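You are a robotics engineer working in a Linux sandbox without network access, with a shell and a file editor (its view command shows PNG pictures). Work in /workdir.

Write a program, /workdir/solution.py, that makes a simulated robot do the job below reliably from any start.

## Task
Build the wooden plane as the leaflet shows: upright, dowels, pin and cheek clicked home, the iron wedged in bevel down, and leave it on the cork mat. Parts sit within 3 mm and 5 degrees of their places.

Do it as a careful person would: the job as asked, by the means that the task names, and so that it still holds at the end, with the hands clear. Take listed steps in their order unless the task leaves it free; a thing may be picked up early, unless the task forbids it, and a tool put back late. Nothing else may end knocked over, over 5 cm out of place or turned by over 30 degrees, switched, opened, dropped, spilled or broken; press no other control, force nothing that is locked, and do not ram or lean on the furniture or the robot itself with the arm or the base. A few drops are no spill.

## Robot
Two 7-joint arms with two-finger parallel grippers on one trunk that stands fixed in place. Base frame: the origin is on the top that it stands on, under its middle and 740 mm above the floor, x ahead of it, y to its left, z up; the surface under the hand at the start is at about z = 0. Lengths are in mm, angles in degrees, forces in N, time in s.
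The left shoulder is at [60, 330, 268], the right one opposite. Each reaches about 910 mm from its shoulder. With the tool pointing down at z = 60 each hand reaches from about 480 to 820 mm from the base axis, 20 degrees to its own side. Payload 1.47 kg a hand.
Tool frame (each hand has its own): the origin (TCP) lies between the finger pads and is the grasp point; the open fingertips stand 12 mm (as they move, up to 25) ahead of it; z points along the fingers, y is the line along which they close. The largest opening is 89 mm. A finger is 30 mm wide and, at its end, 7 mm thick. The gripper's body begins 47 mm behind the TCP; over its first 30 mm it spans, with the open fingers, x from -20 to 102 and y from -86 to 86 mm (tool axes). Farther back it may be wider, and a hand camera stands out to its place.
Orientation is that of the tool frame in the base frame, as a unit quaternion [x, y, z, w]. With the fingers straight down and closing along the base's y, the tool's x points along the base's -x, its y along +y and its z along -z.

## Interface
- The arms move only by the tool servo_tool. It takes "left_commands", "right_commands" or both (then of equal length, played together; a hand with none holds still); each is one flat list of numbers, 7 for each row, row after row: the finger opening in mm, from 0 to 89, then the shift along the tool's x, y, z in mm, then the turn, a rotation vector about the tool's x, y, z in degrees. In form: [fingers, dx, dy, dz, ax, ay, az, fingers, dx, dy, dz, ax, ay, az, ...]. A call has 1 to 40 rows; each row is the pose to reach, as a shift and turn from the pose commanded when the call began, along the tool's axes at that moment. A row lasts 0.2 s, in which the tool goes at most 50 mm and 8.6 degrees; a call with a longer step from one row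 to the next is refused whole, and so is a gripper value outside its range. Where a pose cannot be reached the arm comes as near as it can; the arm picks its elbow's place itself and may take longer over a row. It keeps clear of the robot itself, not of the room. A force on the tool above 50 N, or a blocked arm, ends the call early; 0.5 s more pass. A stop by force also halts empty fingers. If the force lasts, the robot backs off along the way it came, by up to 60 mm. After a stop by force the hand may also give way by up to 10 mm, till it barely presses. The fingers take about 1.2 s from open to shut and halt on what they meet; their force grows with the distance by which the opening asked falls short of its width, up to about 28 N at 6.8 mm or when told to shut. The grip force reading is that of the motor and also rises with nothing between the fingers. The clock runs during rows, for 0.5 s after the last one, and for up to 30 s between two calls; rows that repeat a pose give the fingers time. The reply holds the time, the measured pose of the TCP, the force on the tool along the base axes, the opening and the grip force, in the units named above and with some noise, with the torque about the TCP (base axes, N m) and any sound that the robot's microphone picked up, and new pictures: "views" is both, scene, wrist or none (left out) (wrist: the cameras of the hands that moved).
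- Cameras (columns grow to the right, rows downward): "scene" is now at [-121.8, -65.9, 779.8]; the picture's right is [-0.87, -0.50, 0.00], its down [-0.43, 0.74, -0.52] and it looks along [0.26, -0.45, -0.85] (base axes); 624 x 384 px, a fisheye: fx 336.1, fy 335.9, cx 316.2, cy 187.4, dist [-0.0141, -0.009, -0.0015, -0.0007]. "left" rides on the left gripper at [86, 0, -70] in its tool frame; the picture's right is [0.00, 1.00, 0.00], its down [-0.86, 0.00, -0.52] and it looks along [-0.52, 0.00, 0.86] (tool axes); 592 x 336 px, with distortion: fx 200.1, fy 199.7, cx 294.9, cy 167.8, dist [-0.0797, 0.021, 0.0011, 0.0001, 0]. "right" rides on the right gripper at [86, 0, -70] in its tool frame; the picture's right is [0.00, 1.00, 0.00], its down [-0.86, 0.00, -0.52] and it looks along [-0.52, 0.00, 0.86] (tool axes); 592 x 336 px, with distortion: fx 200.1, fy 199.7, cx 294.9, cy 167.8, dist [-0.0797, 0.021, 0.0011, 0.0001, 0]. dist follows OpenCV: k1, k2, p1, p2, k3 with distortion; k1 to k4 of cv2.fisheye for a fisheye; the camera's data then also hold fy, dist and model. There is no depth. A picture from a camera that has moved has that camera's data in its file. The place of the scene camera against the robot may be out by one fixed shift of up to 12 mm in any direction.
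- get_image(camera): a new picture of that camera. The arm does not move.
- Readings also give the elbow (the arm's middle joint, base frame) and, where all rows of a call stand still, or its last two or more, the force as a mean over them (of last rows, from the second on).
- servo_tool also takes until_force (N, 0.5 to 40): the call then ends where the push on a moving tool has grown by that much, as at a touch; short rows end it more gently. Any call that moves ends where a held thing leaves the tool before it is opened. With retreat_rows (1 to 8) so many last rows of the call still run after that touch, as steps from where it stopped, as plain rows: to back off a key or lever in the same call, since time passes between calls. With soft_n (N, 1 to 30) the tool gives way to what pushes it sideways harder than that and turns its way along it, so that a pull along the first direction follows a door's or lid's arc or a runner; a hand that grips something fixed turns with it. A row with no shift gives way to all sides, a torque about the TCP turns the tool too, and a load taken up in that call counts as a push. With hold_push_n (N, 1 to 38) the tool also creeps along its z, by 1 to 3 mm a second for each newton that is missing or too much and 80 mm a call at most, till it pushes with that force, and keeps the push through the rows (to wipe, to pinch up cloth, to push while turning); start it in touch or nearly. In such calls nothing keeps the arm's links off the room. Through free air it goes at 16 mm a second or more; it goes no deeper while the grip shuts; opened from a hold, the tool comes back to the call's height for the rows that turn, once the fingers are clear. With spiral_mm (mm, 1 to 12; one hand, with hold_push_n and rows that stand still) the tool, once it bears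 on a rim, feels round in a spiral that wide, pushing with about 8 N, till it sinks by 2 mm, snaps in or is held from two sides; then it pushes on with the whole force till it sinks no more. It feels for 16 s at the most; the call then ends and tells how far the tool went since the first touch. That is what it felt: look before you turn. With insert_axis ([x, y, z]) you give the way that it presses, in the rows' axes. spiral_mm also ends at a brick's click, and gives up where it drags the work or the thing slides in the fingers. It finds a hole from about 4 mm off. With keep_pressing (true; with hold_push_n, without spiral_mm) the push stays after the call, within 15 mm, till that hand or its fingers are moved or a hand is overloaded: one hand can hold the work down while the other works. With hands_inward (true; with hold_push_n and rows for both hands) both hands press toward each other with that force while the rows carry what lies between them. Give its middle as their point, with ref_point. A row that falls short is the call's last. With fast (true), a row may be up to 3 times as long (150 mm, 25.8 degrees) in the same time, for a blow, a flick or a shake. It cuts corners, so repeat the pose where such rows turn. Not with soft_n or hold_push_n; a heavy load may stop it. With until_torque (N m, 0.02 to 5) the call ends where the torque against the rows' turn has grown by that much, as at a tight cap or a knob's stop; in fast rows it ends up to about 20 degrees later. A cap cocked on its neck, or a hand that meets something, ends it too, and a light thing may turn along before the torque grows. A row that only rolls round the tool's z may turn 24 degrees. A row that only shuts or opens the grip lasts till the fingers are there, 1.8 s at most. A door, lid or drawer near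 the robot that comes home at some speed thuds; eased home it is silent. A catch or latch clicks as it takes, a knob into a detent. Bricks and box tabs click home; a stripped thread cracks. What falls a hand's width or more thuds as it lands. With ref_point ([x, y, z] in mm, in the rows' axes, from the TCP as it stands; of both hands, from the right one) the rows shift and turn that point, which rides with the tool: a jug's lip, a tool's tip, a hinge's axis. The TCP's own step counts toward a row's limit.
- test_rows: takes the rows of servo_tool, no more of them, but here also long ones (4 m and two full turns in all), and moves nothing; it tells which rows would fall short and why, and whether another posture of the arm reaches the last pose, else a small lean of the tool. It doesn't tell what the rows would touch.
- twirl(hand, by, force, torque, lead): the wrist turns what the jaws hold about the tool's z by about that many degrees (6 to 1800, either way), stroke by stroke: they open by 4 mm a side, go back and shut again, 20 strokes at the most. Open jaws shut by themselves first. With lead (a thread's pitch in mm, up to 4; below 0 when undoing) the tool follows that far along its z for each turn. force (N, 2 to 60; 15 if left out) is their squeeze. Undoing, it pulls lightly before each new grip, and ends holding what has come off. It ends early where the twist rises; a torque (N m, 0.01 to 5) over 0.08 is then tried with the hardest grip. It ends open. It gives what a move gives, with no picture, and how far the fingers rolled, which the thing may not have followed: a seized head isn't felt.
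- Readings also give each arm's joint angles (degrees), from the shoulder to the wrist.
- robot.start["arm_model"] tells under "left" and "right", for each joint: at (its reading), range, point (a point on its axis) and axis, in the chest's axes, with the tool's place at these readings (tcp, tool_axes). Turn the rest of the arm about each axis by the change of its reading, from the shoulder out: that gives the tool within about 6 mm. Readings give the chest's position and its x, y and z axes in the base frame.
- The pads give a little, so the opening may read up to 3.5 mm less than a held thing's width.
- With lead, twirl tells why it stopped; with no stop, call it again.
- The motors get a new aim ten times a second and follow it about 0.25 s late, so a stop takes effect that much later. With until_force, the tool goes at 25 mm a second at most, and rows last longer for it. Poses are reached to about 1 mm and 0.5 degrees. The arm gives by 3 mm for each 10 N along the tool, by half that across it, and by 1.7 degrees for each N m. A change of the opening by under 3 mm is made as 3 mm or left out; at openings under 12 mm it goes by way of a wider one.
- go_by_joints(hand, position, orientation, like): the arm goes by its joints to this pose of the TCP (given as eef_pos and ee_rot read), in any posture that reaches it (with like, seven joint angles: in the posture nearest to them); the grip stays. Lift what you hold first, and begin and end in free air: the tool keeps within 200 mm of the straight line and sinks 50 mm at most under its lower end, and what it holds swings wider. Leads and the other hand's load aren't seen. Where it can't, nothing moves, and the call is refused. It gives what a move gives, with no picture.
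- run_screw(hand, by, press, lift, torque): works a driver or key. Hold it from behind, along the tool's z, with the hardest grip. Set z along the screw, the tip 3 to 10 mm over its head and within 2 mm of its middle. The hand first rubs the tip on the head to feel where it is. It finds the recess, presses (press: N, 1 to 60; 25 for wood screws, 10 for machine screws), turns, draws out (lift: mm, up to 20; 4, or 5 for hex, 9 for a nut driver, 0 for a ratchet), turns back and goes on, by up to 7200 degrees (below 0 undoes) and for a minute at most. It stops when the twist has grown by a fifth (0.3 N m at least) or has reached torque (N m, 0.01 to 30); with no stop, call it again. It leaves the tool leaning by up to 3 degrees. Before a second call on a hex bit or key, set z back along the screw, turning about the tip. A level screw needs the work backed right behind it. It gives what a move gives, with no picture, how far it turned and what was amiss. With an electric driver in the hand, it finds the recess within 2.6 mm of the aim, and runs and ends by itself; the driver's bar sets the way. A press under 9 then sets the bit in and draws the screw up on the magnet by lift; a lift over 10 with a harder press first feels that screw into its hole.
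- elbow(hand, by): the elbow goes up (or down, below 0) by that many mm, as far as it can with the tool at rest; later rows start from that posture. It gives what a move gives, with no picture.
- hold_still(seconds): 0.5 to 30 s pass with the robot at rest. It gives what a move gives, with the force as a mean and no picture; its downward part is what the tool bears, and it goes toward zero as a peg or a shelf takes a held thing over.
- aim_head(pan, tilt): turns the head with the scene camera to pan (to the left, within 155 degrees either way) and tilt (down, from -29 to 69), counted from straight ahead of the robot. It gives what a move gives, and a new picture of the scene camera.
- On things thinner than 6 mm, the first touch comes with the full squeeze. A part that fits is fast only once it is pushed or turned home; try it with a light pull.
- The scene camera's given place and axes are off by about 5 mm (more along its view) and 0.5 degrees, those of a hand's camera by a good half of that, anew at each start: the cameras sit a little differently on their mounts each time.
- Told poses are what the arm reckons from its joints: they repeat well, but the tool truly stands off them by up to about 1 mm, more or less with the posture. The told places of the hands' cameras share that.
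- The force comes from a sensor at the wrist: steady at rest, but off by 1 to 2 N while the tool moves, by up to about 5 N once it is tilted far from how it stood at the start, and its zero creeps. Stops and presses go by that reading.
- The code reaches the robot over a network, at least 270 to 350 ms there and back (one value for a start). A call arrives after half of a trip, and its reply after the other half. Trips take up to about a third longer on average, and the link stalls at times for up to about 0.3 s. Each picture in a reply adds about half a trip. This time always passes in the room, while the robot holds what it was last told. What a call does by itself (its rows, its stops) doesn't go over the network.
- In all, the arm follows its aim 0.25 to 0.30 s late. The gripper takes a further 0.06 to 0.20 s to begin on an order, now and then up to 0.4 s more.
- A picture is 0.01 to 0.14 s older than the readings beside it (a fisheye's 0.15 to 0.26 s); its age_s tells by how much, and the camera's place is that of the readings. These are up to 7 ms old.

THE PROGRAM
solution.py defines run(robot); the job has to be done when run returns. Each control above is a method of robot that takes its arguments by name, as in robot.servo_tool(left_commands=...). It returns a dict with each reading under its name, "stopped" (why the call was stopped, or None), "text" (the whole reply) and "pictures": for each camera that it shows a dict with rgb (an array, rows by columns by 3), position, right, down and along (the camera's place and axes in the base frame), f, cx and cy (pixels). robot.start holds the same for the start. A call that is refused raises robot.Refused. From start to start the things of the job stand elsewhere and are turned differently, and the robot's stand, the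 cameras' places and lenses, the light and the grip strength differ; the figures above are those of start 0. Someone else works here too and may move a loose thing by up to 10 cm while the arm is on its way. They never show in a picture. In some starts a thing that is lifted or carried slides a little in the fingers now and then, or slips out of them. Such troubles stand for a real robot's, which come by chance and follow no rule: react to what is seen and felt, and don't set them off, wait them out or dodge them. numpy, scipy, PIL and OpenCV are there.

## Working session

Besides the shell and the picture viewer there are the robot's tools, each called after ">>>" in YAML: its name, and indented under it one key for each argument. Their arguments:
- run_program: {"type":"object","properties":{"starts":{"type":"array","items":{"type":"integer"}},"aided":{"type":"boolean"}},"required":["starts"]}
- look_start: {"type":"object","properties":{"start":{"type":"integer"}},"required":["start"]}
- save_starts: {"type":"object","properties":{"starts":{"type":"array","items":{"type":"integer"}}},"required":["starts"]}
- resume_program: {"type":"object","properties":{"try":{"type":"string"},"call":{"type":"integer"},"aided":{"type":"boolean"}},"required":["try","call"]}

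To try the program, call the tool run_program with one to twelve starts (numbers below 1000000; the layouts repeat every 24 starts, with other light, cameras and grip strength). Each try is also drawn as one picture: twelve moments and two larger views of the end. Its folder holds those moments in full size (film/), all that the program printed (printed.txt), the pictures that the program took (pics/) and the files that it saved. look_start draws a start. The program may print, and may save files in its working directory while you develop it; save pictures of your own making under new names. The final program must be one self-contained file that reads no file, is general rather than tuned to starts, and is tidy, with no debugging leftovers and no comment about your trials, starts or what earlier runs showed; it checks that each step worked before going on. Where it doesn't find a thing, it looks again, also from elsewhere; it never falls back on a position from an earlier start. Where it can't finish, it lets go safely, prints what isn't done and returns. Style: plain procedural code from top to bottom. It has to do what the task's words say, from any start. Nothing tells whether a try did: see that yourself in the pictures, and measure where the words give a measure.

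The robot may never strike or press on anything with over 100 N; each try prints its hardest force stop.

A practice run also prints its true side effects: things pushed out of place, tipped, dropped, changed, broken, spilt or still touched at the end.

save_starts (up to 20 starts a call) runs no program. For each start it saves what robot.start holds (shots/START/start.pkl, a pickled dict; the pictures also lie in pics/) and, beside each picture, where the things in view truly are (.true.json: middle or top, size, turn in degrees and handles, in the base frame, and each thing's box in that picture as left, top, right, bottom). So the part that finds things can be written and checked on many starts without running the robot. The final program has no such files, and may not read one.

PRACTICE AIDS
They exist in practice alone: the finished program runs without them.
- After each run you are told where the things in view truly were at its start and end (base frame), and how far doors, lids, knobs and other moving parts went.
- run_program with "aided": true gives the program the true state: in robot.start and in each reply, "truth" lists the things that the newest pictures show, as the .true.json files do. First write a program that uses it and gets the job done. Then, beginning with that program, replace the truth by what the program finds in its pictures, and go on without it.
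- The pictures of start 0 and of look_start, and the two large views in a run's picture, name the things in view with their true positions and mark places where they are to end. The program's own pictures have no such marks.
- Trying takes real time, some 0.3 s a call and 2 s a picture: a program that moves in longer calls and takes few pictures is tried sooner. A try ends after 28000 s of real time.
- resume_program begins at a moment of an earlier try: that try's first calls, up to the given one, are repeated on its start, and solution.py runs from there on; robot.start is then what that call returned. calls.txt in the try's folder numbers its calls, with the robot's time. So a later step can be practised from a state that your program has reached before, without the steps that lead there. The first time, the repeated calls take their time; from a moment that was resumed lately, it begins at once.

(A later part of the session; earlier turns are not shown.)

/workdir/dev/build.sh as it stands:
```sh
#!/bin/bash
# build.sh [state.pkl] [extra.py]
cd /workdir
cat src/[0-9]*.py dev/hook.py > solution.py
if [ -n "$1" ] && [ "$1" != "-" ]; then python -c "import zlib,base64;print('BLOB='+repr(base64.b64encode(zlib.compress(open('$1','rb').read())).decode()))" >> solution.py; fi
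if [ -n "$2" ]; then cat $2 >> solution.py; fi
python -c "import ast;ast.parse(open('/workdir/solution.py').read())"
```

>>> run_program:
  starts: [192,193,194,195,196,197,198,199,200,201,202,203]

```text
start 192: the program ran to its end; ended at 729 s after 364 calls; force stops 0; side effects: none; picture: runs/061_start192/film.png
truly, at the start (base frame, mm): cork mat top [165.0, -330.0, 4.0], turned -90.0 degrees; cherry plane cheek middle [193.0, -329.0, 9.0], turned -100.0 degrees; heel block middle [172.0, -112.0, 20.0], turned -115.0 degrees; toe block middle [80.0, -119.0, 20.0], turned -89.0 degrees; thick plane iron middle [243.0, -558.0, 18.0], turned -104.0 degrees; plane wedge middle [175.0, -542.0, 21.0], turned -104.0 degrees; plane dowel middle [280.0, -42.0, 36.0], turned -89.0 degrees; plane dowel middle [280.0, -76.0, 36.0], turned -89.0 degrees; plane dowel middle [281.0, -144.0, 36.0], turned -89.0 degrees; plane dowel middle [281.0, -178.0, 36.0], turned -89.0 degrees; brass cross pin middle [280.0, -110.0, 36.0], turned -89.0 degrees; walnut plane cheek middle [22.0, -527.0, 5.0], turned -72.0 degrees; dowel block middle [280.0, -110.0, 12.0], turned -89.0 degrees; wooden plane leaflet middle [440.0, -332.0, 133.0], turned -97.0 degrees; ribbed rest middle [209.0, -550.0, 8.0], turned -104.0 degrees; raised panel middle [225.0, 108.0, 9.0], turned -90.0 degrees
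truly, at the end (base frame, mm): cork mat top [165.0, -330.0, 4.0], turned -90.0 degrees; cherry plane cheek middle [277.0, -337.0, 30.0], turned -90.0 degrees; heel block middle [253.0, -299.0, 30.0], turned -91.0 degrees; toe block middle [252.0, -398.0, 30.0], turned -91.0 degrees; thick plane iron middle [253.0, -316.0, 47.0], turned -91.0 degrees; plane wedge middle [253.0, -323.0, 50.0], turned -91.0 degrees; brass cross pin middle [251.0, -343.0, 39.0], turned -90.0 degrees; walnut plane cheek middle [228.0, -336.0, 30.0], turned -90.0 degrees; wooden plane leaflet middle [440.0, -332.0, 133.0], turned -97.0 degrees; dowel block middle [283.0, -110.0, 12.0], turned -90.0 degrees; ribbed rest middle [209.0, -550.0, 8.0], turned -104.0 degrees; panelled door leaflet middle [479.0, 420.0, 133.0], turned -90.0 degrees; raised panel middle [225.0, 200.0, 9.0], turned -90.0 degrees; raised panel middle [225.0, 108.0, 9.0], turned -90.0 degrees
Could not lay out the cherry cheek: the fingers did not close on the part.
The plane is built.

start 193: the program ran to its end; ended at 763 s after 383 calls; force stops 0; side effects: none; picture: runs/061_start193/film.png
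truly, at the start (base frame, mm): cork mat top [165.0, -330.0, 4.0], turned -90.0 degrees; cherry plane cheek middle [222.0, -339.0, 9.0], turned -90.0 degrees; heel block middle [200.0, -125.0, 20.0], turned -85.0 degrees; toe block middle [5.0, -156.0, 20.0], turned -73.0 degrees; thick plane iron middle [313.0, -581.0, 18.0], turned -104.0 degrees; plane wedge middle [245.0, -564.0, 21.0], turned -104.0 degrees; plane dowel middle [276.0, -65.0, 36.0], turned -86.0 degrees; plane dowel middle [281.0, -133.0, 36.0], turned -86.0 degrees; plane dowel middle [283.0, -167.0, 36.0], turned -86.0 degrees; brass cross pin middle [278.0, -99.0, 36.0], turned -86.0 degrees; walnut plane cheek middle [113.0, -615.0, 5.0], turned -87.0 degrees; wooden plane leaflet middle [455.0, -259.0, 133.0], turned -100.0 degrees; dowel block middle [278.0, -99.0, 12.0], turned -86.0 degrees; raised panel middle [225.0, 108.0, 9.0], turned -90.0 degrees; ribbed rest middle [279.0, -573.0, 8.0], turned -104.0 degrees; raised panel middle [225.0, 200.0, 9.0], turned -90.0 degrees
truly, at the end (base frame, mm): cork mat top [165.0, -330.0, 4.0], turned -90.0 degrees; cherry plane cheek middle [278.0, -334.0, 30.0], turned -90.0 degrees; heel block middle [253.0, -296.0, 30.0], turned -90.0 degrees; toe block middle [253.0, -395.0, 30.0], turned -90.0 degrees; thick plane iron middle [253.0, -314.0, 47.0], turned -90.0 degrees; plane wedge middle [254.0, -321.0, 50.0], turned -90.0 degrees; brass cross pin middle [251.0, -341.0, 39.0], turned -90.0 degrees; walnut plane cheek middle [228.0, -334.0, 30.0], turned -90.0 degrees; wooden plane leaflet middle [455.0, -259.0, 133.0], turned -100.0 degrees; dowel block middle [280.0, -99.0, 12.0], turned -86.0 degrees; ribbed rest middle [279.0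, -573.0, 8.0], turned -104.0 degrees; panelled door leaflet middle [479.0, 420.0, 133.0], turned -90.0 degrees; raised panel middle [225.0, 200.0, 9.0], turned -90.0 degrees; raised panel middle [225.0, 108.0, 9.0], turned -90.0 degrees
The plane is built.

start 194: the program ran to its end; ended at 731 s after 354 calls; force stops 0; side effects: none; picture: runs/061_start194/film.png
truly, at the start (base frame, mm): cork mat top [165.0, -330.0, 4.0], turned -90.0 degrees; cherry plane cheek middle [210.0, -329.0, 9.0], turned -94.0 degrees; heel block middle [191.0, -115.0, 20.0], turned -82.0 degrees; toe block middle [53.0, -147.0, 20.0], turned -92.0 degrees; thick plane iron middle [255.0, -586.0, 18.0], turned -90.0 degrees; plane wedge middle [185.0, -586.0, 21.0], turned -90.0 degrees; plane dowel middle [284.0, -59.0, 36.0], turned -97.0 degrees; plane dowel middle [275.0, -127.0, 36.0], turned -97.0 degrees; plane dowel middle [270.0, -160.0, 36.0], turned -97.0 degrees; brass cross pin middle [279.0, -93.0, 36.0], turned -97.0 degrees; walnut plane cheek middle [73.0, -600.0, 5.0], turned -80.0 degrees; wooden plane leaflet middle [508.0, -321.0, 133.0], turned -94.0 degrees; dowel block middle [279.0, -93.0, 12.0], turned -97.0 degrees; ribbed rest middle [220.0, -586.0, 8.0], turned -90.0 degrees; raised panel middle [225.0, 108.0, 9.0], turned -90.0 degrees; raised panel middle [225.0, 200.0, 9.0], turned -90.0 degrees
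truly, at the end (base frame, mm): cork mat top [165.0, -330.0, 4.0], turned -90.0 degrees; cherry plane cheek middle [275.0, -332.0, 30.0], turned -90.0 degrees; heel block middle [251.0, -294.0, 30.0], turned -90.0 degrees; toe block middle [250.0, -393.0, 30.0], turned -90.0 degrees; thick plane iron middle [250.0, -312.0, 47.0], turned -90.0 degrees; plane wedge middle [250.0, -320.0, 49.0], turned -90.0 degrees; brass cross pin middle [249.0, -339.0, 39.0], turned -90.0 degrees; walnut plane cheek middle [226.0, -332.0, 30.0], turned -90.0 degrees; wooden plane leaflet middle [508.0, -321.0, 133.0], turned -94.0 degrees; dowel block middle [276.0, -93.0, 12.0], turned -98.0 degrees; ribbed rest middle [220.0, -586.0, 8.0], turned -90.0 degrees; panelled door leaflet middle [479.0, 420.0, 133.0], turned -90.0 degrees; raised panel middle [225.0, 200.0, 9.0], turned -90.0 degrees; raised panel middle [225.0, 108.0, 9.0], turned -90.0 degrees
The plane is built.

start 195: the program ran to its end; ended at 754 s after 381 calls; force stops 0; side effects: none; picture: runs/061_start195/film.png
truly, at the start (base frame, mm): cork mat top [165.0, -330.0, 4.0], turned -90.0 degrees; cherry plane cheek middle [184.0, -338.0, 9.0], turned -82.0 degrees; heel block middle [149.0, -89.0, 20.0], turned -97.0 degrees; toe block middle [37.0, -136.0, 20.0], turned -85.0 degrees; thick plane iron middle [263.0, -568.0, 18.0], turned -116.0 degrees; plane wedge middle [200.0, -537.0, 21.0], turned -116.0 degrees; plane dowel middle [330.0, -11.0, 36.0], turned -104.0 degrees; plane dowel middle [322.0, -44.0, 36.0], turned -104.0 degrees; plane dowel middle [305.0, -110.0, 36.0], turned -104.0 degrees; plane dowel middle [297.0, -143.0, 36.0], turned -104.0 degrees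; brass cross pin middle [313.0, -77.0, 36.0], turned -104.0 degrees; walnut plane cheek middle [62.0, -617.0, 5.0], turned -71.0 degrees; ribbed rest middle [232.0, -552.0, 8.0], turned -116.0 degrees; dowel block middle [313.0, -77.0, 12.0], turned -104.0 degrees; raised panel middle [225.0, 108.0, 9.0], turned -90.0 degrees; wooden plane leaflet middle [499.0, -374.0, 133.0], turned -94.0 degrees
truly, at the end (base frame, mm): cork mat top [165.0, -330.0, 4.0], turned -90.0 degrees; cherry plane cheek middle [277.0, -333.0, 31.0], turned -90.0 degrees; heel block middle [252.0, -295.0, 30.0], turned -91.0 degrees; toe block middle [251.0, -395.0, 30.0], turned -90.0 degrees; thick plane iron middle [253.0, -313.0, 46.0], turned -91.0 degrees; plane wedge middle [252.0, -320.0, 50.0], turned -91.0 degrees; plane dowel middle [251.0, -261.0, 28.0], turned -91.0 degrees; plane dowel middle [251.0, -307.0, 20.0], turned -91.0 degrees; plane dowel middle [250.0, -387.0, 19.0], turned -90.0 degrees; brass cross pin middle [250.0, -340.0, 39.0], turned -90.0 degrees; walnut plane cheek middle [227.0, -333.0, 31.0], turned -90.0 degrees; wooden plane leaflet middle [499.0, -374.0, 133.0], turned -94.0 degrees; ribbed rest middle [232.0, -552.0, 8.0], turned -116.0 degrees; dowel block middle [314.0, -77.0, 12.0], turned -103.0 degrees; panelled door leaflet middle [479.0, 420.0, 133.0], turned -90.0 degrees; raised panel middle [225.0, 200.0, 9.0], turned -90.0 degrees
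Could not put in the iron: the part slipped out of the fingers.
The plane is built.

start 196: the program ran to its end; ended at 732 s after 350 calls; force stops 0; side effects: none; picture: runs/061_start196/film.png
truly, at the start (base frame, mm): cork mat top [165.0, -330.0, 4.0], turned -90.0 degrees; cherry plane cheek middle [223.0, -336.0, 9.0], turned -91.0 degrees; heel block middle [142.0, -94.0, 20.0], turned -83.0 degrees; toe block middle [56.0, -136.0, 20.0], turned -64.0 degrees; thick plane iron middle [246.0, -566.0, 18.0], turned -72.0 degrees; plane wedge middle [180.0, -588.0, 21.0], turned -72.0 degrees; plane dowel middle [289.0, -50.0, 36.0], turned -67.0 degrees; plane dowel middle [302.0, -81.0, 36.0], turned -67.0 degrees; plane dowel middle [329.0, -144.0, 36.0], turned -67.0 degrees; plane dowel middle [342.0, -175.0, 36.0], turned -67.0 degrees; brass cross pin middle [316.0, -112.0, 36.0], turned -67.0 degrees; walnut plane cheek middle [0.0, -573.0, 5.0], turned -94.0 degrees; ribbed rest middle [213.0, -577.0, 8.0], turned -72.0 degrees; dowel block middle [316.0, -112.0, 12.0], turned -67.0 degrees; raised panel middle [225.0, 108.0, 9.0], turned -90.0 degrees
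truly, at the end (base frame, mm): cork mat top [165.0, -330.0, 4.0], turned -90.0 degrees; cherry plane cheek middle [276.0, -336.0, 30.0], turned -90.0 degrees; heel block middle [251.0, -298.0, 30.0], turned -90.0 degrees; toe block middle [252.0, -398.0, 30.0], turned -90.0 degrees; thick plane iron middle [251.0, -316.0, 47.0], turned -90.0 degrees; plane wedge middle [251.0, -324.0, 50.0], turned -89.0 degrees; plane dowel middle [250.0, -390.0, 18.0], turned -90.0 degrees; plane dowel middle [251.0, -412.0, 34.0], turned -90.0 degrees; brass cross pin middle [250.0, -343.0, 39.0], turned -89.0 degrees; walnut plane cheek middle [227.0, -337.0, 30.0], turned -90.0 degrees; wooden plane leaflet middle [454.0, -451.0, 133.0], turned -77.0 degrees; dowel block middle [313.0, -114.0, 12.0], turned -67.0 degrees; ribbed rest middle [213.0, -577.0, 8.0], turned -72.0 degrees; panelled door leaflet middle [479.0, 420.0, 133.0], turned -90.0 degrees; raised panel middle [225.0, 200.0, 9.0], turned -90.0 degrees; raised panel middle [225.0, 108.0, 9.0], turned -90.0 degrees
The plane is built.

start 197: the program ran to its end; ended at 925 s after 446 calls; force stops 0; side effects: none; picture: runs/061_start197/film.png
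truly, at the start (base frame, mm): cork mat top [165.0, -330.0, 4.0], turned -90.0 degrees; cherry plane cheek middle [186.0, -332.0, 9.0], turned -89.0 degrees; heel block middle [151.0, -114.0, 20.0], turned -91.0 degrees; toe block middle [45.0, -136.0, 20.0], turned -76.0 degrees; thick plane iron middle [239.0, -528.0, 18.0], turned -76.0 degrees; plane wedge middle [171.0, -545.0, 21.0], turned -76.0 degrees; plane dowel middle [224.0, -14.0, 36.0], turned -83.0 degrees; plane dowel middle [232.0, -82.0, 36.0], turned -83.0 degrees; plane dowel middle [236.0, -116.0, 36.0], turned -83.0 degrees; brass cross pin middle [228.0, -48.0, 36.0], turned -83.0 degrees; walnut plane cheek middle [35.0, -552.0, 5.0], turned -66.0 degrees; ribbed rest middle [205.0, -537.0, 8.0], turned -76.0 degrees; dowel block middle [228.0, -48.0, 12.0], turned -83.0 degrees; raised panel middle [225.0, 108.0, 9.0], turned -90.0 degrees; wooden plane leaflet middle [468.0, -403.0, 133.0], turned -102.0 degrees; raised panel middle [225.0, 200.0, 9.0], turned -90.0 degrees
truly, at the end (base frame, mm): cork mat top [165.0, -330.0, 4.0], turned -90.0 degrees; cherry plane cheek middle [278.0, -335.0, 30.0], turned -90.0 degrees; heel block middle [254.0, -296.0, 30.0], turned -91.0 degrees; toe block middle [253.0, -396.0, 30.0], turned -90.0 degrees; thick plane iron middle [255.0, -314.0, 47.0], turned -91.0 degrees; plane wedge middle [255.0, -322.0, 50.0], turned -91.0 degrees; plane dowel middle [253.0, -308.0, 20.0], turned -91.0 degrees; plane dowel middle [252.0, -388.0, 18.0], turned -90.0 degrees; plane dowel middle [252.0, -410.0, 34.0], turned -90.0 degrees; brass cross pin middle [252.0, -341.0, 39.0], turned -90.0 degrees; walnut plane cheek middle [229.0, -334.0, 30.0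], turned -90.0 degrees; wooden plane leaflet middle [468.0, -403.0, 133.0], turned -102.0 degrees; ribbed rest middle [207.0, -536.0, 8.0], turned -76.0 degrees; dowel block middle [228.0, -48.0, 12.0], turned -84.0 degrees; panelled door leaflet middle [479.0, 420.0, 133.0], turned -90.0 degrees; raised panel middle [225.0, 200.0, 9.0], turned -90.0 degrees
Could not drive in the wedge: the part has slid in the fingers.
Could not drive in the wedge: the part has slid in the fingers.
The plane is built.

start 198: the program ran to its end; ended at 724 s after 357 calls; force stops 0; side effects: none; picture: runs/061_start198/film.png
truly, at the start (base frame, mm): cork mat top [165.0, -330.0, 4.0], turned -90.0 degrees; cherry plane cheek middle [208.0, -334.0, 9.0], turned -92.0 degrees; heel block middle [161.0, -96.0, 20.0], turned -88.0 degrees; toe block middle [14.0, -115.0, 20.0], turned -85.0 degrees; thick plane iron middle [263.0, -583.0, 18.0], turned -99.0 degrees; plane wedge middle [194.0, -572.0, 21.0], turned -99.0 degrees; plane dowel middle [239.0, -69.0, 36.0], turned -77.0 degrees; plane dowel middle [254.0, -135.0, 36.0], turned -77.0 degrees; plane dowel middle [261.0, -168.0, 36.0], turned -77.0 degrees; brass cross pin middle [246.0, -102.0, 36.0], turned -77.0 degrees; walnut plane cheek middle [33.0, -604.0, 5.0], turned -91.0 degrees; dowel block middle [246.0, -102.0, 12.0], turned -77.0 degrees; ribbed rest middle [229.0, -578.0, 8.0], turned -99.0 degrees; raised panel middle [225.0, 108.0, 9.0], turned -90.0 degrees; wooden plane leaflet middle [438.0, -376.0, 133.0], turned -96.0 degrees; raised panel middle [225.0, 200.0, 9.0], turned -90.0 degrees
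truly, at the end (base frame, mm): cork mat top [165.0, -330.0, 4.0], turned -90.0 degrees; cherry plane cheek middle [275.0, -335.0, 30.0], turned -90.0 degrees; heel block middle [251.0, -297.0, 30.0], turned -90.0 degrees; toe block middle [250.0, -396.0, 30.0], turned -90.0 degrees; thick plane iron middle [250.0, -315.0, 47.0], turned -90.0 degrees; plane wedge middle [250.0, -322.0, 49.0], turned -90.0 degrees; brass cross pin middle [249.0, -342.0, 39.0], turned -90.0 degrees; walnut plane cheek middle [226.0, -335.0, 30.0], turned -90.0 degrees; wooden plane leaflet middle [438.0, -376.0, 133.0], turned -96.0 degrees; dowel block middle [246.0, -102.0, 12.0], turned -77.0 degrees; ribbed rest middle [229.0, -578.0, 8.0], turned -99.0 degrees; panelled door leaflet middle [479.0, 420.0, 133.0], turned -90.0 degrees; raised panel middle [225.0, 200.0, 9.0], turned -90.0 degrees; raised panel middle [225.0, 108.0, 9.0], turned -90.0 degrees
The plane is built.

start 199: the program ran to its end; ended at 1242 s after 593 calls; force stops 0; side effects: none; picture: runs/061_start199/film.png
truly, at the start (base frame, mm): cork mat top [165.0, -330.0, 4.0], turned -90.0 degrees; cherry plane cheek middle [224.0, -335.0, 9.0], turned -79.0 degrees; heel block middle [175.0, -120.0, 20.0], turned -105.0 degrees; toe block middle [63.0, -88.0, 20.0], turned -94.0 degrees; thick plane iron middle [277.0, -597.0, 18.0], turned -109.0 degrees; plane wedge middle [211.0, -575.0, 21.0], turned -109.0 degrees; plane dowel middle [271.0, -43.0, 36.0], turned -92.0 degrees; plane dowel middle [270.0, -77.0, 36.0], turned -92.0 degrees; plane dowel middle [268.0, -145.0, 36.0], turned -92.0 degrees; plane dowel middle [267.0, -179.0, 36.0], turned -92.0 degrees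; brass cross pin middle [269.0, -111.0, 36.0], turned -92.0 degrees; walnut plane cheek middle [54.0, -595.0, 5.0], turned -99.0 degrees; ribbed rest middle [244.0, -586.0, 8.0], turned -109.0 degrees; wooden plane leaflet middle [451.0, -280.0, 133.0], turned -83.0 degrees; dowel block middle [269.0, -111.0, 12.0], turned -92.0 degrees; raised panel middle [225.0, 108.0, 9.0], turned -90.0 degrees
truly, at the end (base frame, mm): cork mat top [165.0, -330.0, 4.0], turned -90.0 degrees; cherry plane cheek middle [278.0, -338.0, 30.0], turned -91.0 degrees; heel block middle [254.0, -300.0, 30.0], turned -91.0 degrees; toe block middle [252.0, -399.0, 30.0], turned -91.0 degrees; thick plane iron middle [253.0, -318.0, 46.0], turned -91.0 degrees; plane wedge middle [254.0, -324.0, 51.0], turned -91.0 degrees; brass cross pin middle [252.0, -345.0, 39.0], turned -91.0 degrees; walnut plane cheek middle [229.0, -337.0, 30.0], turned -91.0 degrees; wooden plane leaflet middle [451.0, -280.0, 133.0], turned -83.0 degrees; dowel block middle [270.0, -112.0, 12.0], turned -91.0 degrees; ribbed rest middle [244.0, -586.0, 8.0], turned -109.0 degrees; panelled door leaflet middle [479.0, 420.0, 133.0], turned -90.0 degrees; raised panel middle [225.0, 200.0, 9.0], turned -90.0 degrees; raised panel middle [225.0, 108.0, 9.0], turned -90.0 degrees
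Could not click in the third dowel: the part did not find its way in.
Could not click in the third dowel: the fingers did not close on the part.
Could not click in the third dowel: the fingers did not close on the part.
The plane is built.

start 200: the program ran to its end; ended at 835 s after 430 calls; force stops 0; side effects: none; picture: runs/061_start200/film.png
truly, at the start (base frame, mm): cork mat top [165.0, -330.0, 4.0], turned -90.0 degrees; cherry plane cheek middle [193.0, -333.0, 9.0], turned -82.0 degrees; heel block middle [184.0, -85.0, 20.0], turned -95.0 degrees; toe block middle [108.0, -130.0, 20.0], turned -85.0 degrees; thick plane iron middle [286.0, -522.0, 18.0], turned -90.0 degrees; plane wedge middle [216.0, -522.0, 21.0], turned -90.0 degrees; plane dowel middle [283.0, -51.0, 36.0], turned -97.0 degrees; plane dowel middle [279.0, -85.0, 36.0], turned -97.0 degrees; plane dowel middle [271.0, -152.0, 36.0], turned -97.0 degrees; plane dowel middle [267.0, -186.0, 36.0], turned -97.0 degrees; brass cross pin middle [275.0, -118.0, 36.0], turned -97.0 degrees; walnut plane cheek middle [98.0, -580.0, 5.0], turned -83.0 degrees; wooden plane leaflet middle [496.0, -277.0, 133.0], turned -86.0 degrees; dowel block middle [275.0, -118.0, 12.0], turned -97.0 degrees; ribbed rest middle [251.0, -522.0, 8.0], turned -90.0 degrees; raised panel middle [225.0, 108.0, 9.0], turned -90.0 degrees
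truly, at the end (base frame, mm): cork mat top [165.0, -330.0, 4.0], turned -90.0 degrees; cherry plane cheek middle [278.0, -337.0, 30.0], turned -91.0 degrees; heel block middle [254.0, -298.0, 30.0], turned -91.0 degrees; toe block middle [253.0, -398.0, 30.0], turned -91.0 degrees; thick plane iron middle [255.0, -316.0, 47.0], turned -91.0 degrees; plane wedge middle [255.0, -324.0, 49.0], turned -91.0 degrees; brass cross pin middle [252.0, -343.0, 39.0], turned -91.0 degrees; walnut plane cheek middle [229.0, -336.0, 30.0], turned -91.0 degrees; wooden plane leaflet middle [496.0, -277.0, 133.0], turned -86.0 degrees; ribbed rest middle [251.0, -522.0, 8.0], turned -90.0 degrees; dowel block middle [276.0, -119.0, 12.0], turned -96.0 degrees; panelled door leaflet middle [479.0, 420.0, 133.0], turned -90.0 degrees; raised panel middle [225.0, 200.0, 9.0], turned -90.0 degrees; raised panel middle [225.0, 108.0, 9.0], turned -90.0 degrees
Could not put on the walnut cheek: the part has slid in the fingers.
Could not put on the walnut cheek: the part slipped out of the fingers.
The plane is built.

start 201: the program ran to its end; ended at 775 s after 383 calls; force stops 0; side effects: none; picture: runs/061_start201/film.png
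truly, at the start (base frame, mm): cork mat top [165.0, -330.0, 4.0], turned -90.0 degrees; cherry plane cheek middle [168.0, -338.0, 9.0], turned -98.0 degrees; heel block middle [171.0, -124.0, 20.0], turned -88.0 degrees; toe block middle [45.0, -143.0, 20.0], turned -98.0 degrees; thick plane iron middle [234.0, -553.0, 18.0], turned -94.0 degrees; plane wedge middle [164.0, -548.0, 21.0], turned -94.0 degrees; plane dowel middle [303.0, -40.0, 36.0], turned -105.0 degrees; plane dowel middle [294.0, -73.0, 36.0], turned -105.0 degrees; plane dowel middle [277.0, -139.0, 36.0], turned -105.0 degrees; plane dowel middle [268.0, -172.0, 36.0], turned -105.0 degrees; brass cross pin middle [285.0, -106.0, 36.0], turned -105.0 degrees; walnut plane cheek middle [24.0, -581.0, 5.0], turned -75.0 degrees; dowel block middle [285.0, -106.0, 12.0], turned -105.0 degrees; wooden plane leaflet middle [464.0, -370.0, 133.0], turned -96.0 degrees; raised panel middle [225.0, 108.0, 9.0], turned -90.0 degrees; ribbed rest middle [199.0, -550.0, 8.0], turned -94.0 degrees
truly, at the end (base frame, mm): cork mat top [165.0, -330.0, 4.0], turned -90.0 degrees; cherry plane cheek middle [277.0, -335.0, 30.0], turned -90.0 degrees; heel block middle [253.0, -297.0, 30.0], turned -90.0 degrees; toe block middle [252.0, -397.0, 30.0], turned -90.0 degrees; thick plane iron middle [252.0, -315.0, 47.0], turned -90.0 degrees; plane wedge middle [252.0, -323.0, 49.0], turned -90.0 degrees; brass cross pin middle [251.0, -342.0, 39.0], turned -90.0 degrees; walnut plane cheek middle [228.0, -335.0, 30.0], turned -90.0 degrees; wooden plane leaflet middle [464.0, -370.0, 133.0], turned -96.0 degrees; dowel block middle [285.0, -106.0, 12.0], turned -105.0 degrees; ribbed rest middle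 [198.0, -551.0, 8.0], turned -94.0 degrees; panelled door leaflet middle [479.0, 420.0, 133.0], turned -90.0 degrees; raised panel middle [225.0, 200.0, 9.0], turned -90.0 degrees; raised panel middle [225.0, 108.0, 9.0], turned -90.0 degrees
Could not lay out the cherry cheek: the fingers did not close on the part.
The plane is built.

start 202: the program ran to its end; ended at 809 s after 412 calls; force stops 0; side effects: none; picture: runs/061_start202/film.png
truly, at the start (base frame, mm): cork mat top [165.0, -330.0, 4.0], turned -90.0 degrees; cherry plane cheek middle [182.0, -325.0, 9.0], turned -104.0 degrees; heel block middle [180.0, -80.0, 20.0], turned -77.0 degrees; toe block middle [28.0, -119.0, 20.0], turned -86.0 degrees; thick plane iron middle [331.0, -570.0, 18.0], turned -104.0 degrees; plane wedge middle [263.0, -554.0, 21.0], turned -104.0 degrees; plane dowel middle [286.0, -142.0, 36.0], turned -88.0 degrees; plane dowel middle [287.0, -176.0, 36.0], turned -88.0 degrees; walnut plane cheek middle [8.0, -569.0, 5.0], turned -78.0 degrees; ribbed rest middle [297.0, -562.0, 8.0], turned -104.0 degrees; wooden plane leaflet middle [465.0, -246.0, 133.0], turned -98.0 degrees; dowel block middle [285.0, -108.0, 12.0], turned -88.0 degrees; raised panel middle [225.0, 108.0, 9.0], turned -90.0 degrees; raised panel middle [225.0, 200.0, 9.0], turned -90.0 degrees
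truly, at the end (base frame, mm): cork mat top [165.0, -330.0, 4.0], turned -90.0 degrees; cherry plane cheek middle [277.0, -337.0, 30.0], turned -90.0 degrees; heel block middle [252.0, -299.0, 30.0], turned -90.0 degrees; toe block middle [253.0, -398.0, 30.0], turned -90.0 degrees; thick plane iron middle [253.0, -317.0, 47.0], turned -90.0 degrees; plane wedge middle [252.0, -324.0, 51.0], turned -89.0 degrees; brass cross pin middle [251.0, -344.0, 39.0], turned -90.0 degrees; walnut plane cheek middle [228.0, -337.0, 30.0], turned -90.0 degrees; wooden plane leaflet middle [465.0, -246.0, 133.0], turned -98.0 degrees; dowel block middle [283.0, -108.0, 12.0], turned -88.0 degrees; ribbed rest middle [297.0, -562.0, 8.0], turned -104.0 degrees; panelled door leaflet middle [479.0, 420.0, 133.0], turned -90.0 degrees; raised panel middle [225.0, 200.0, 9.0], turned -90.0 degrees; raised panel middle [225.0, 108.0, 9.0], turned -90.0 degrees
Could not roll the body upright: the body did not roll onto its sole.
The plane is built.

start 203: the program ran to its end; ended at 1146 s after 558 calls; force stops 0; side effects: none; picture: runs/061_start203/film.png
truly, at the start (base frame, mm): cork mat top [165.0, -330.0, 4.0], turned -90.0 degrees; cherry plane cheek middle [186.0, -331.0, 9.0], turned -88.0 degrees; heel block middle [166.0, -93.0, 20.0], turned -108.0 degrees; toe block middle [74.0, -80.0, 20.0], turned -77.0 degrees; thick plane iron middle [261.0, -550.0, 18.0], turned -87.0 degrees; plane wedge middle [191.0, -554.0, 21.0], turned -87.0 degrees; plane dowel middle [305.0, -45.0, 36.0], turned -94.0 degrees; plane dowel middle [303.0, -79.0, 36.0], turned -94.0 degrees; plane dowel middle [298.0, -147.0, 36.0], turned -94.0 degrees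; plane dowel middle [296.0, -181.0, 36.0], turned -94.0 degrees; brass cross pin middle [301.0, -113.0, 36.0], turned -94.0 degrees; walnut plane cheek middle [57.0, -589.0, 5.0], turned -71.0 degrees; dowel block middle [301.0, -113.0, 12.0], turned -94.0 degrees; wooden plane leaflet middle [475.0, -302.0, 133.0], turned -98.0 degrees; raised panel middle [225.0, 108.0, 9.0], turned -90.0 degrees; ribbed rest middle [226.0, -552.0, 8.0], turned -87.0 degrees
truly, at the end (base frame, mm): cork mat top [165.0, -330.0, 4.0], turned -90.0 degrees; cherry plane cheek middle [277.0, -334.0, 30.0], turned -90.0 degrees; heel block middle [252.0, -296.0, 30.0], turned -90.0 degrees; toe block middle [252.0, -395.0, 30.0], turned -90.0 degrees; thick plane iron middle [253.0, -314.0, 47.0], turned -90.0 degrees; plane wedge middle [253.0, -322.0, 49.0], turned -90.0 degrees; plane dowel middle [251.0, -262.0, 28.0], turned -90.0 degrees; plane dowel middle [251.0, -308.0, 20.0], turned -90.0 degrees; plane dowel middle [251.0, -388.0, 18.0], turned -90.0 degrees; plane dowel middle [251.0, -410.0, 34.0], turned 90.0 degrees; brass cross pin middle [251.0, -341.0, 39.0], turned -90.0 degrees; walnut plane cheek middle [228.0, -334.0, 30.0], turned -90.0 degrees; wooden plane leaflet middle [475.0, -302.0, 133.0], turned -98.0 degrees; dowel block middle [302.0, -113.0, 12.0], turned -95.0 degrees; ribbed rest middle [226.0, -552.0, 8.0], turned -87.0 degrees; panelled door leaflet middle [479.0, 420.0, 133.0], turned -90.0 degrees
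Could not click in the first dowel: the part slipped out of the fingers.
Could not click in the first dowel: there is no room for the fingers at the fallen rod.
Could not put on the walnut cheek: the part slipped out of the fingers.
Could not drive in the wedge: the part has slid in the fingers.
The plane is built.
```

View /workdir/runs/061_start199/film.png

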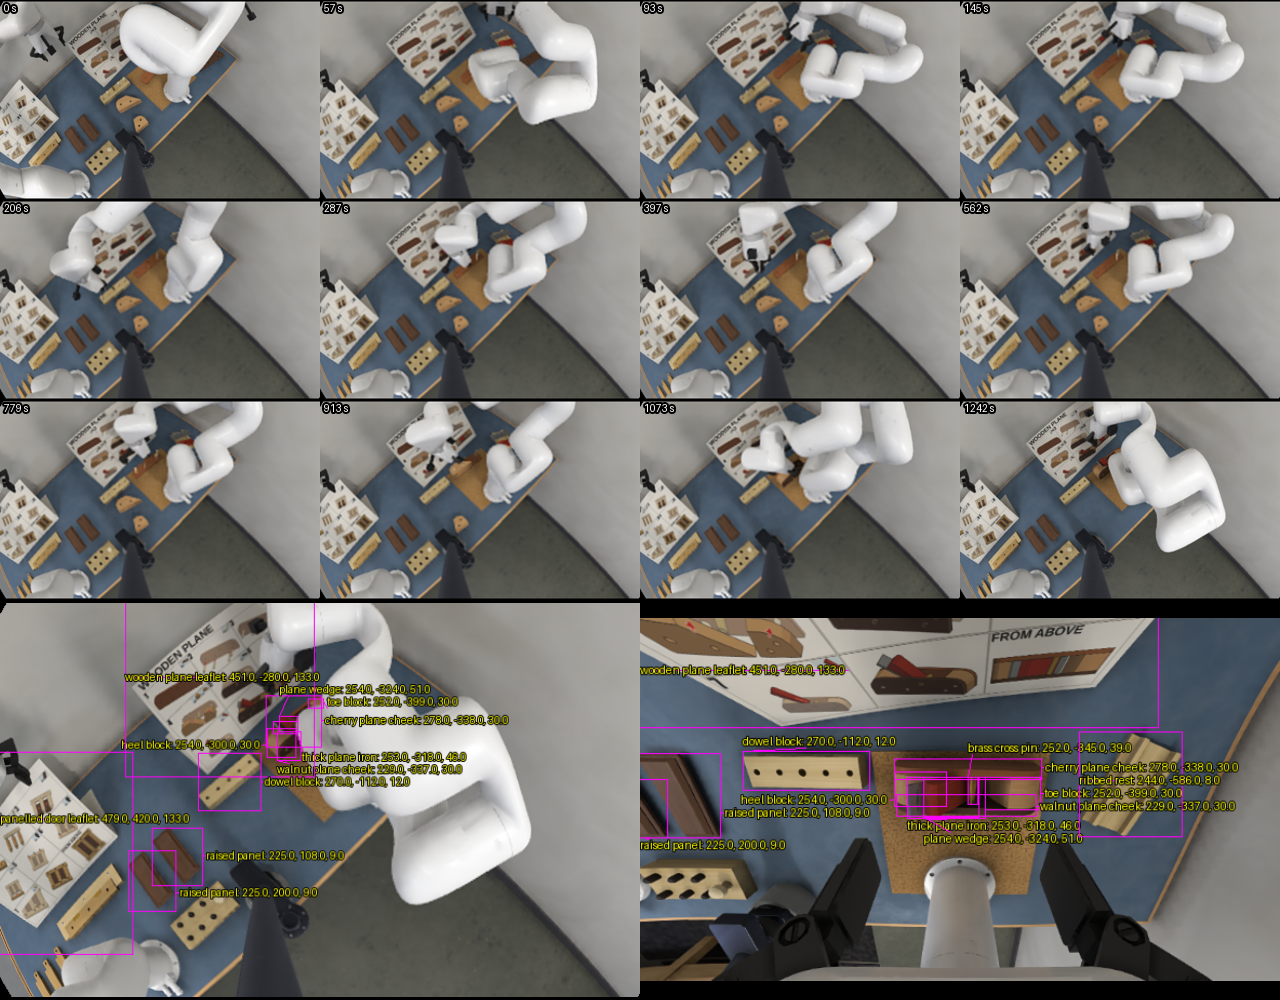

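```bash
cd /workdir && cp solution.py src_v8/solution_final.txt && cp src/* src_v8/ && ls runs/061_start199 runs/061_start199/film | head -40; cat runs/061_start203/printed.txt; grep -c . runs/061_start203/calls.txt
```

```text
runs/061_start199:
calls.txt
film
film.png
pics
printed.txt
solution.py

runs/061_start199/film:
00_0s.png
01_57s.png
02_93s.png
03_145s.png
04_206s.png
05_287s.png
06_397s.png
07_562s.png
08_779s.png
09_913s.png
10_1073s.png
11_1242s.png
Could not click in the first dowel: the part slipped out of the fingers.
Could not click in the first dowel: there is no room for the fingers at the fallen rod.
Could not put on the walnut cheek: the part slipped out of the fingers.
Could not drive in the wedge: the part has slid in the fingers.
The plane is built.
558
```

```bash
cd /workdir && sed -n 95,200p runs/061_start199/calls.txt | cut -c1-170; ls runs/061_start199/pics | grep png | tr '\n' ' ' | cut -c1-1500
```

```text
95 194.3 s get_image
96 196.5 s servo_tool
97 201.5 s servo_tool
98 203.6 s servo_tool
99 206.2 s servo_tool
100 206.5 s test_rows
101 210.2 s servo_tool
102 210.4 s test_rows
103 210.7 s get_image
104 213.0 s servo_tool
105 215.9 s servo_tool
106 217.2 s servo_tool
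107 217.5 s get_image
108 219.2 s servo_tool
109 220.7 s servo_tool
110 221.9 s servo_tool
111 224.6 s servo_tool
112 226.5 s servo_tool
113 227.9 s servo_tool
114 230.3 s servo_tool
115 231.7 s servo_tool
116 233.9 s servo_tool
117 235.4 s servo_tool
118 237.7 s servo_tool
119 239.1 s servo_tool
120 241.5 s servo_tool
121 242.9 s servo_tool
122 245.4 s servo_tool
123 246.8 s servo_tool
124 249.2 s servo_tool
125 250.7 s servo_tool
126 252.7 s servo_tool
127 254.2 s servo_tool
128 256.7 s servo_tool
129 258.1 s servo_tool
130 260.2 s servo_tool
131 261.7 s servo_tool
132 264.2 s servo_tool
133 265.6 s servo_tool
134 267.8 s servo_tool
135 269.2 s servo_tool
136 271.3 s servo_tool
137 272.8 s servo_tool
138 275.3 s servo_tool
139 276.8 s servo_tool
140 279.0 s servo_tool
141 280.4 s servo_tool
142 282.8 s servo_tool
143 284.3 s servo_tool
144 286.5 s servo_tool
145 288.0 s servo_tool
146 290.3 s servo_tool
147 291.7 s servo_tool
148 294.1 s servo_tool
149 295.6 s servo_tool
150 297.8 s servo_tool
151 301.5 s servo_tool
152 303.0 s servo_tool
153 306.3 s servo_tool
154 307.8 s servo_tool
155 309.6 s servo_tool
156 312.0 s servo_tool
157 313.2 s servo_tool
158 313.5 s test_rows
159 314.9 s servo_tool
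160 315.1 s test_rows
161 315.4 s get_image
162 316.1 s get_image
163 316.6 s test_rows
164 320.3 s servo_tool
165 320.6 s test_rows
166 320.9 s get_image
167 329.0 s servo_tool
168 329.3 s get_image
169 333.2 s servo_tool
170 333.5 s get_image
171 337.3 s servo_tool
172 337.6 s get_image
173 345.9 s servo_tool
174 346.2 s get_image
175 351.6 s servo_tool
176 351.9 s get_image
177 357.1 s servo_tool
178 357.4 s get_image
179 365.4 s servo_tool
180 365.7 s get_image
181 369.6 s servo_tool
182 369.9 s get_image
183 373.7 s servo_tool
184 374.0 s get_image
185 376.4 s test_rows
186 382.4 s servo_tool
187 382.7 s test_rows
188 384.2 s servo_tool
189 389.2 s servo_tool
190 391.0 s servo_tool
191 392.5 s servo_tool
192 394.3 s servo_tool
193 396.6 s servo_tool
194 396.9 s test_rows
195 403.0 s servo_tool
196 403.3 s test_rows
197 403.6 s get_image
198 411.7 s servo_tool
199 411.9 s get_image
200 415.8 s servo_tool
000_left.png 000_right.png 000_scene.png 005_right.png 007_right.png 010_right.png 012_right.png 015_right.png 017_right.png 020_right.png 023_right.png 025_right.png 028_right.png 030_right.png 037_right.png 055_right.png 060_right.png 070_right.png 075_right.png 089_right.png 099_right.png 103_right.png 118_right.png 127_right.png 132_right.png 192_right.png 193_right.png 198_right.png 200_right.png 202_right.png 205_right.png 207_right.png 209_right.png 212_right.png 214_right.png 216_right.png 218_right.png 233_right.png 235_right.png 237_right.png 240_right.png 242_right.png 244_right.png 246_right.png 249_right.png 251_right.png 253_right.png 267_right.png 268_right.png 272_right.png 275_right.png 277_right.png 279_right.png 281_right.png 283_right.png 286_right.png 288_right.png 290_right.png 292_right.png 294_right.png 297_right.png 299_right.png 301_right.png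 303_right.png 305_right.png 310_right.png 312_right.png 314_right.png 316_right.png 318_right.png 320_right.png 323_right.png 325_right.png 327_right.png 339_right.png 343_right.png 355_right.png 365_right.png 369_right.png 394_right.png 402_right.png 407_right.png 421_right.png 425_right.png 430_right.png 479_right.png 485_right.png 490_right.png 496_right.png 512_right.png 517_right.png 521_right.png 526_right.png 542_right.png 546_right.png 550_right.png 557_right.png 562_right.png 577_right.png 581_right.png 586_right.png 608_right.png 612_right.png 617_right.png 644_right.png 
```

```bash
cd /workdir && dev/build.sh && echo built
```

```text
built
```

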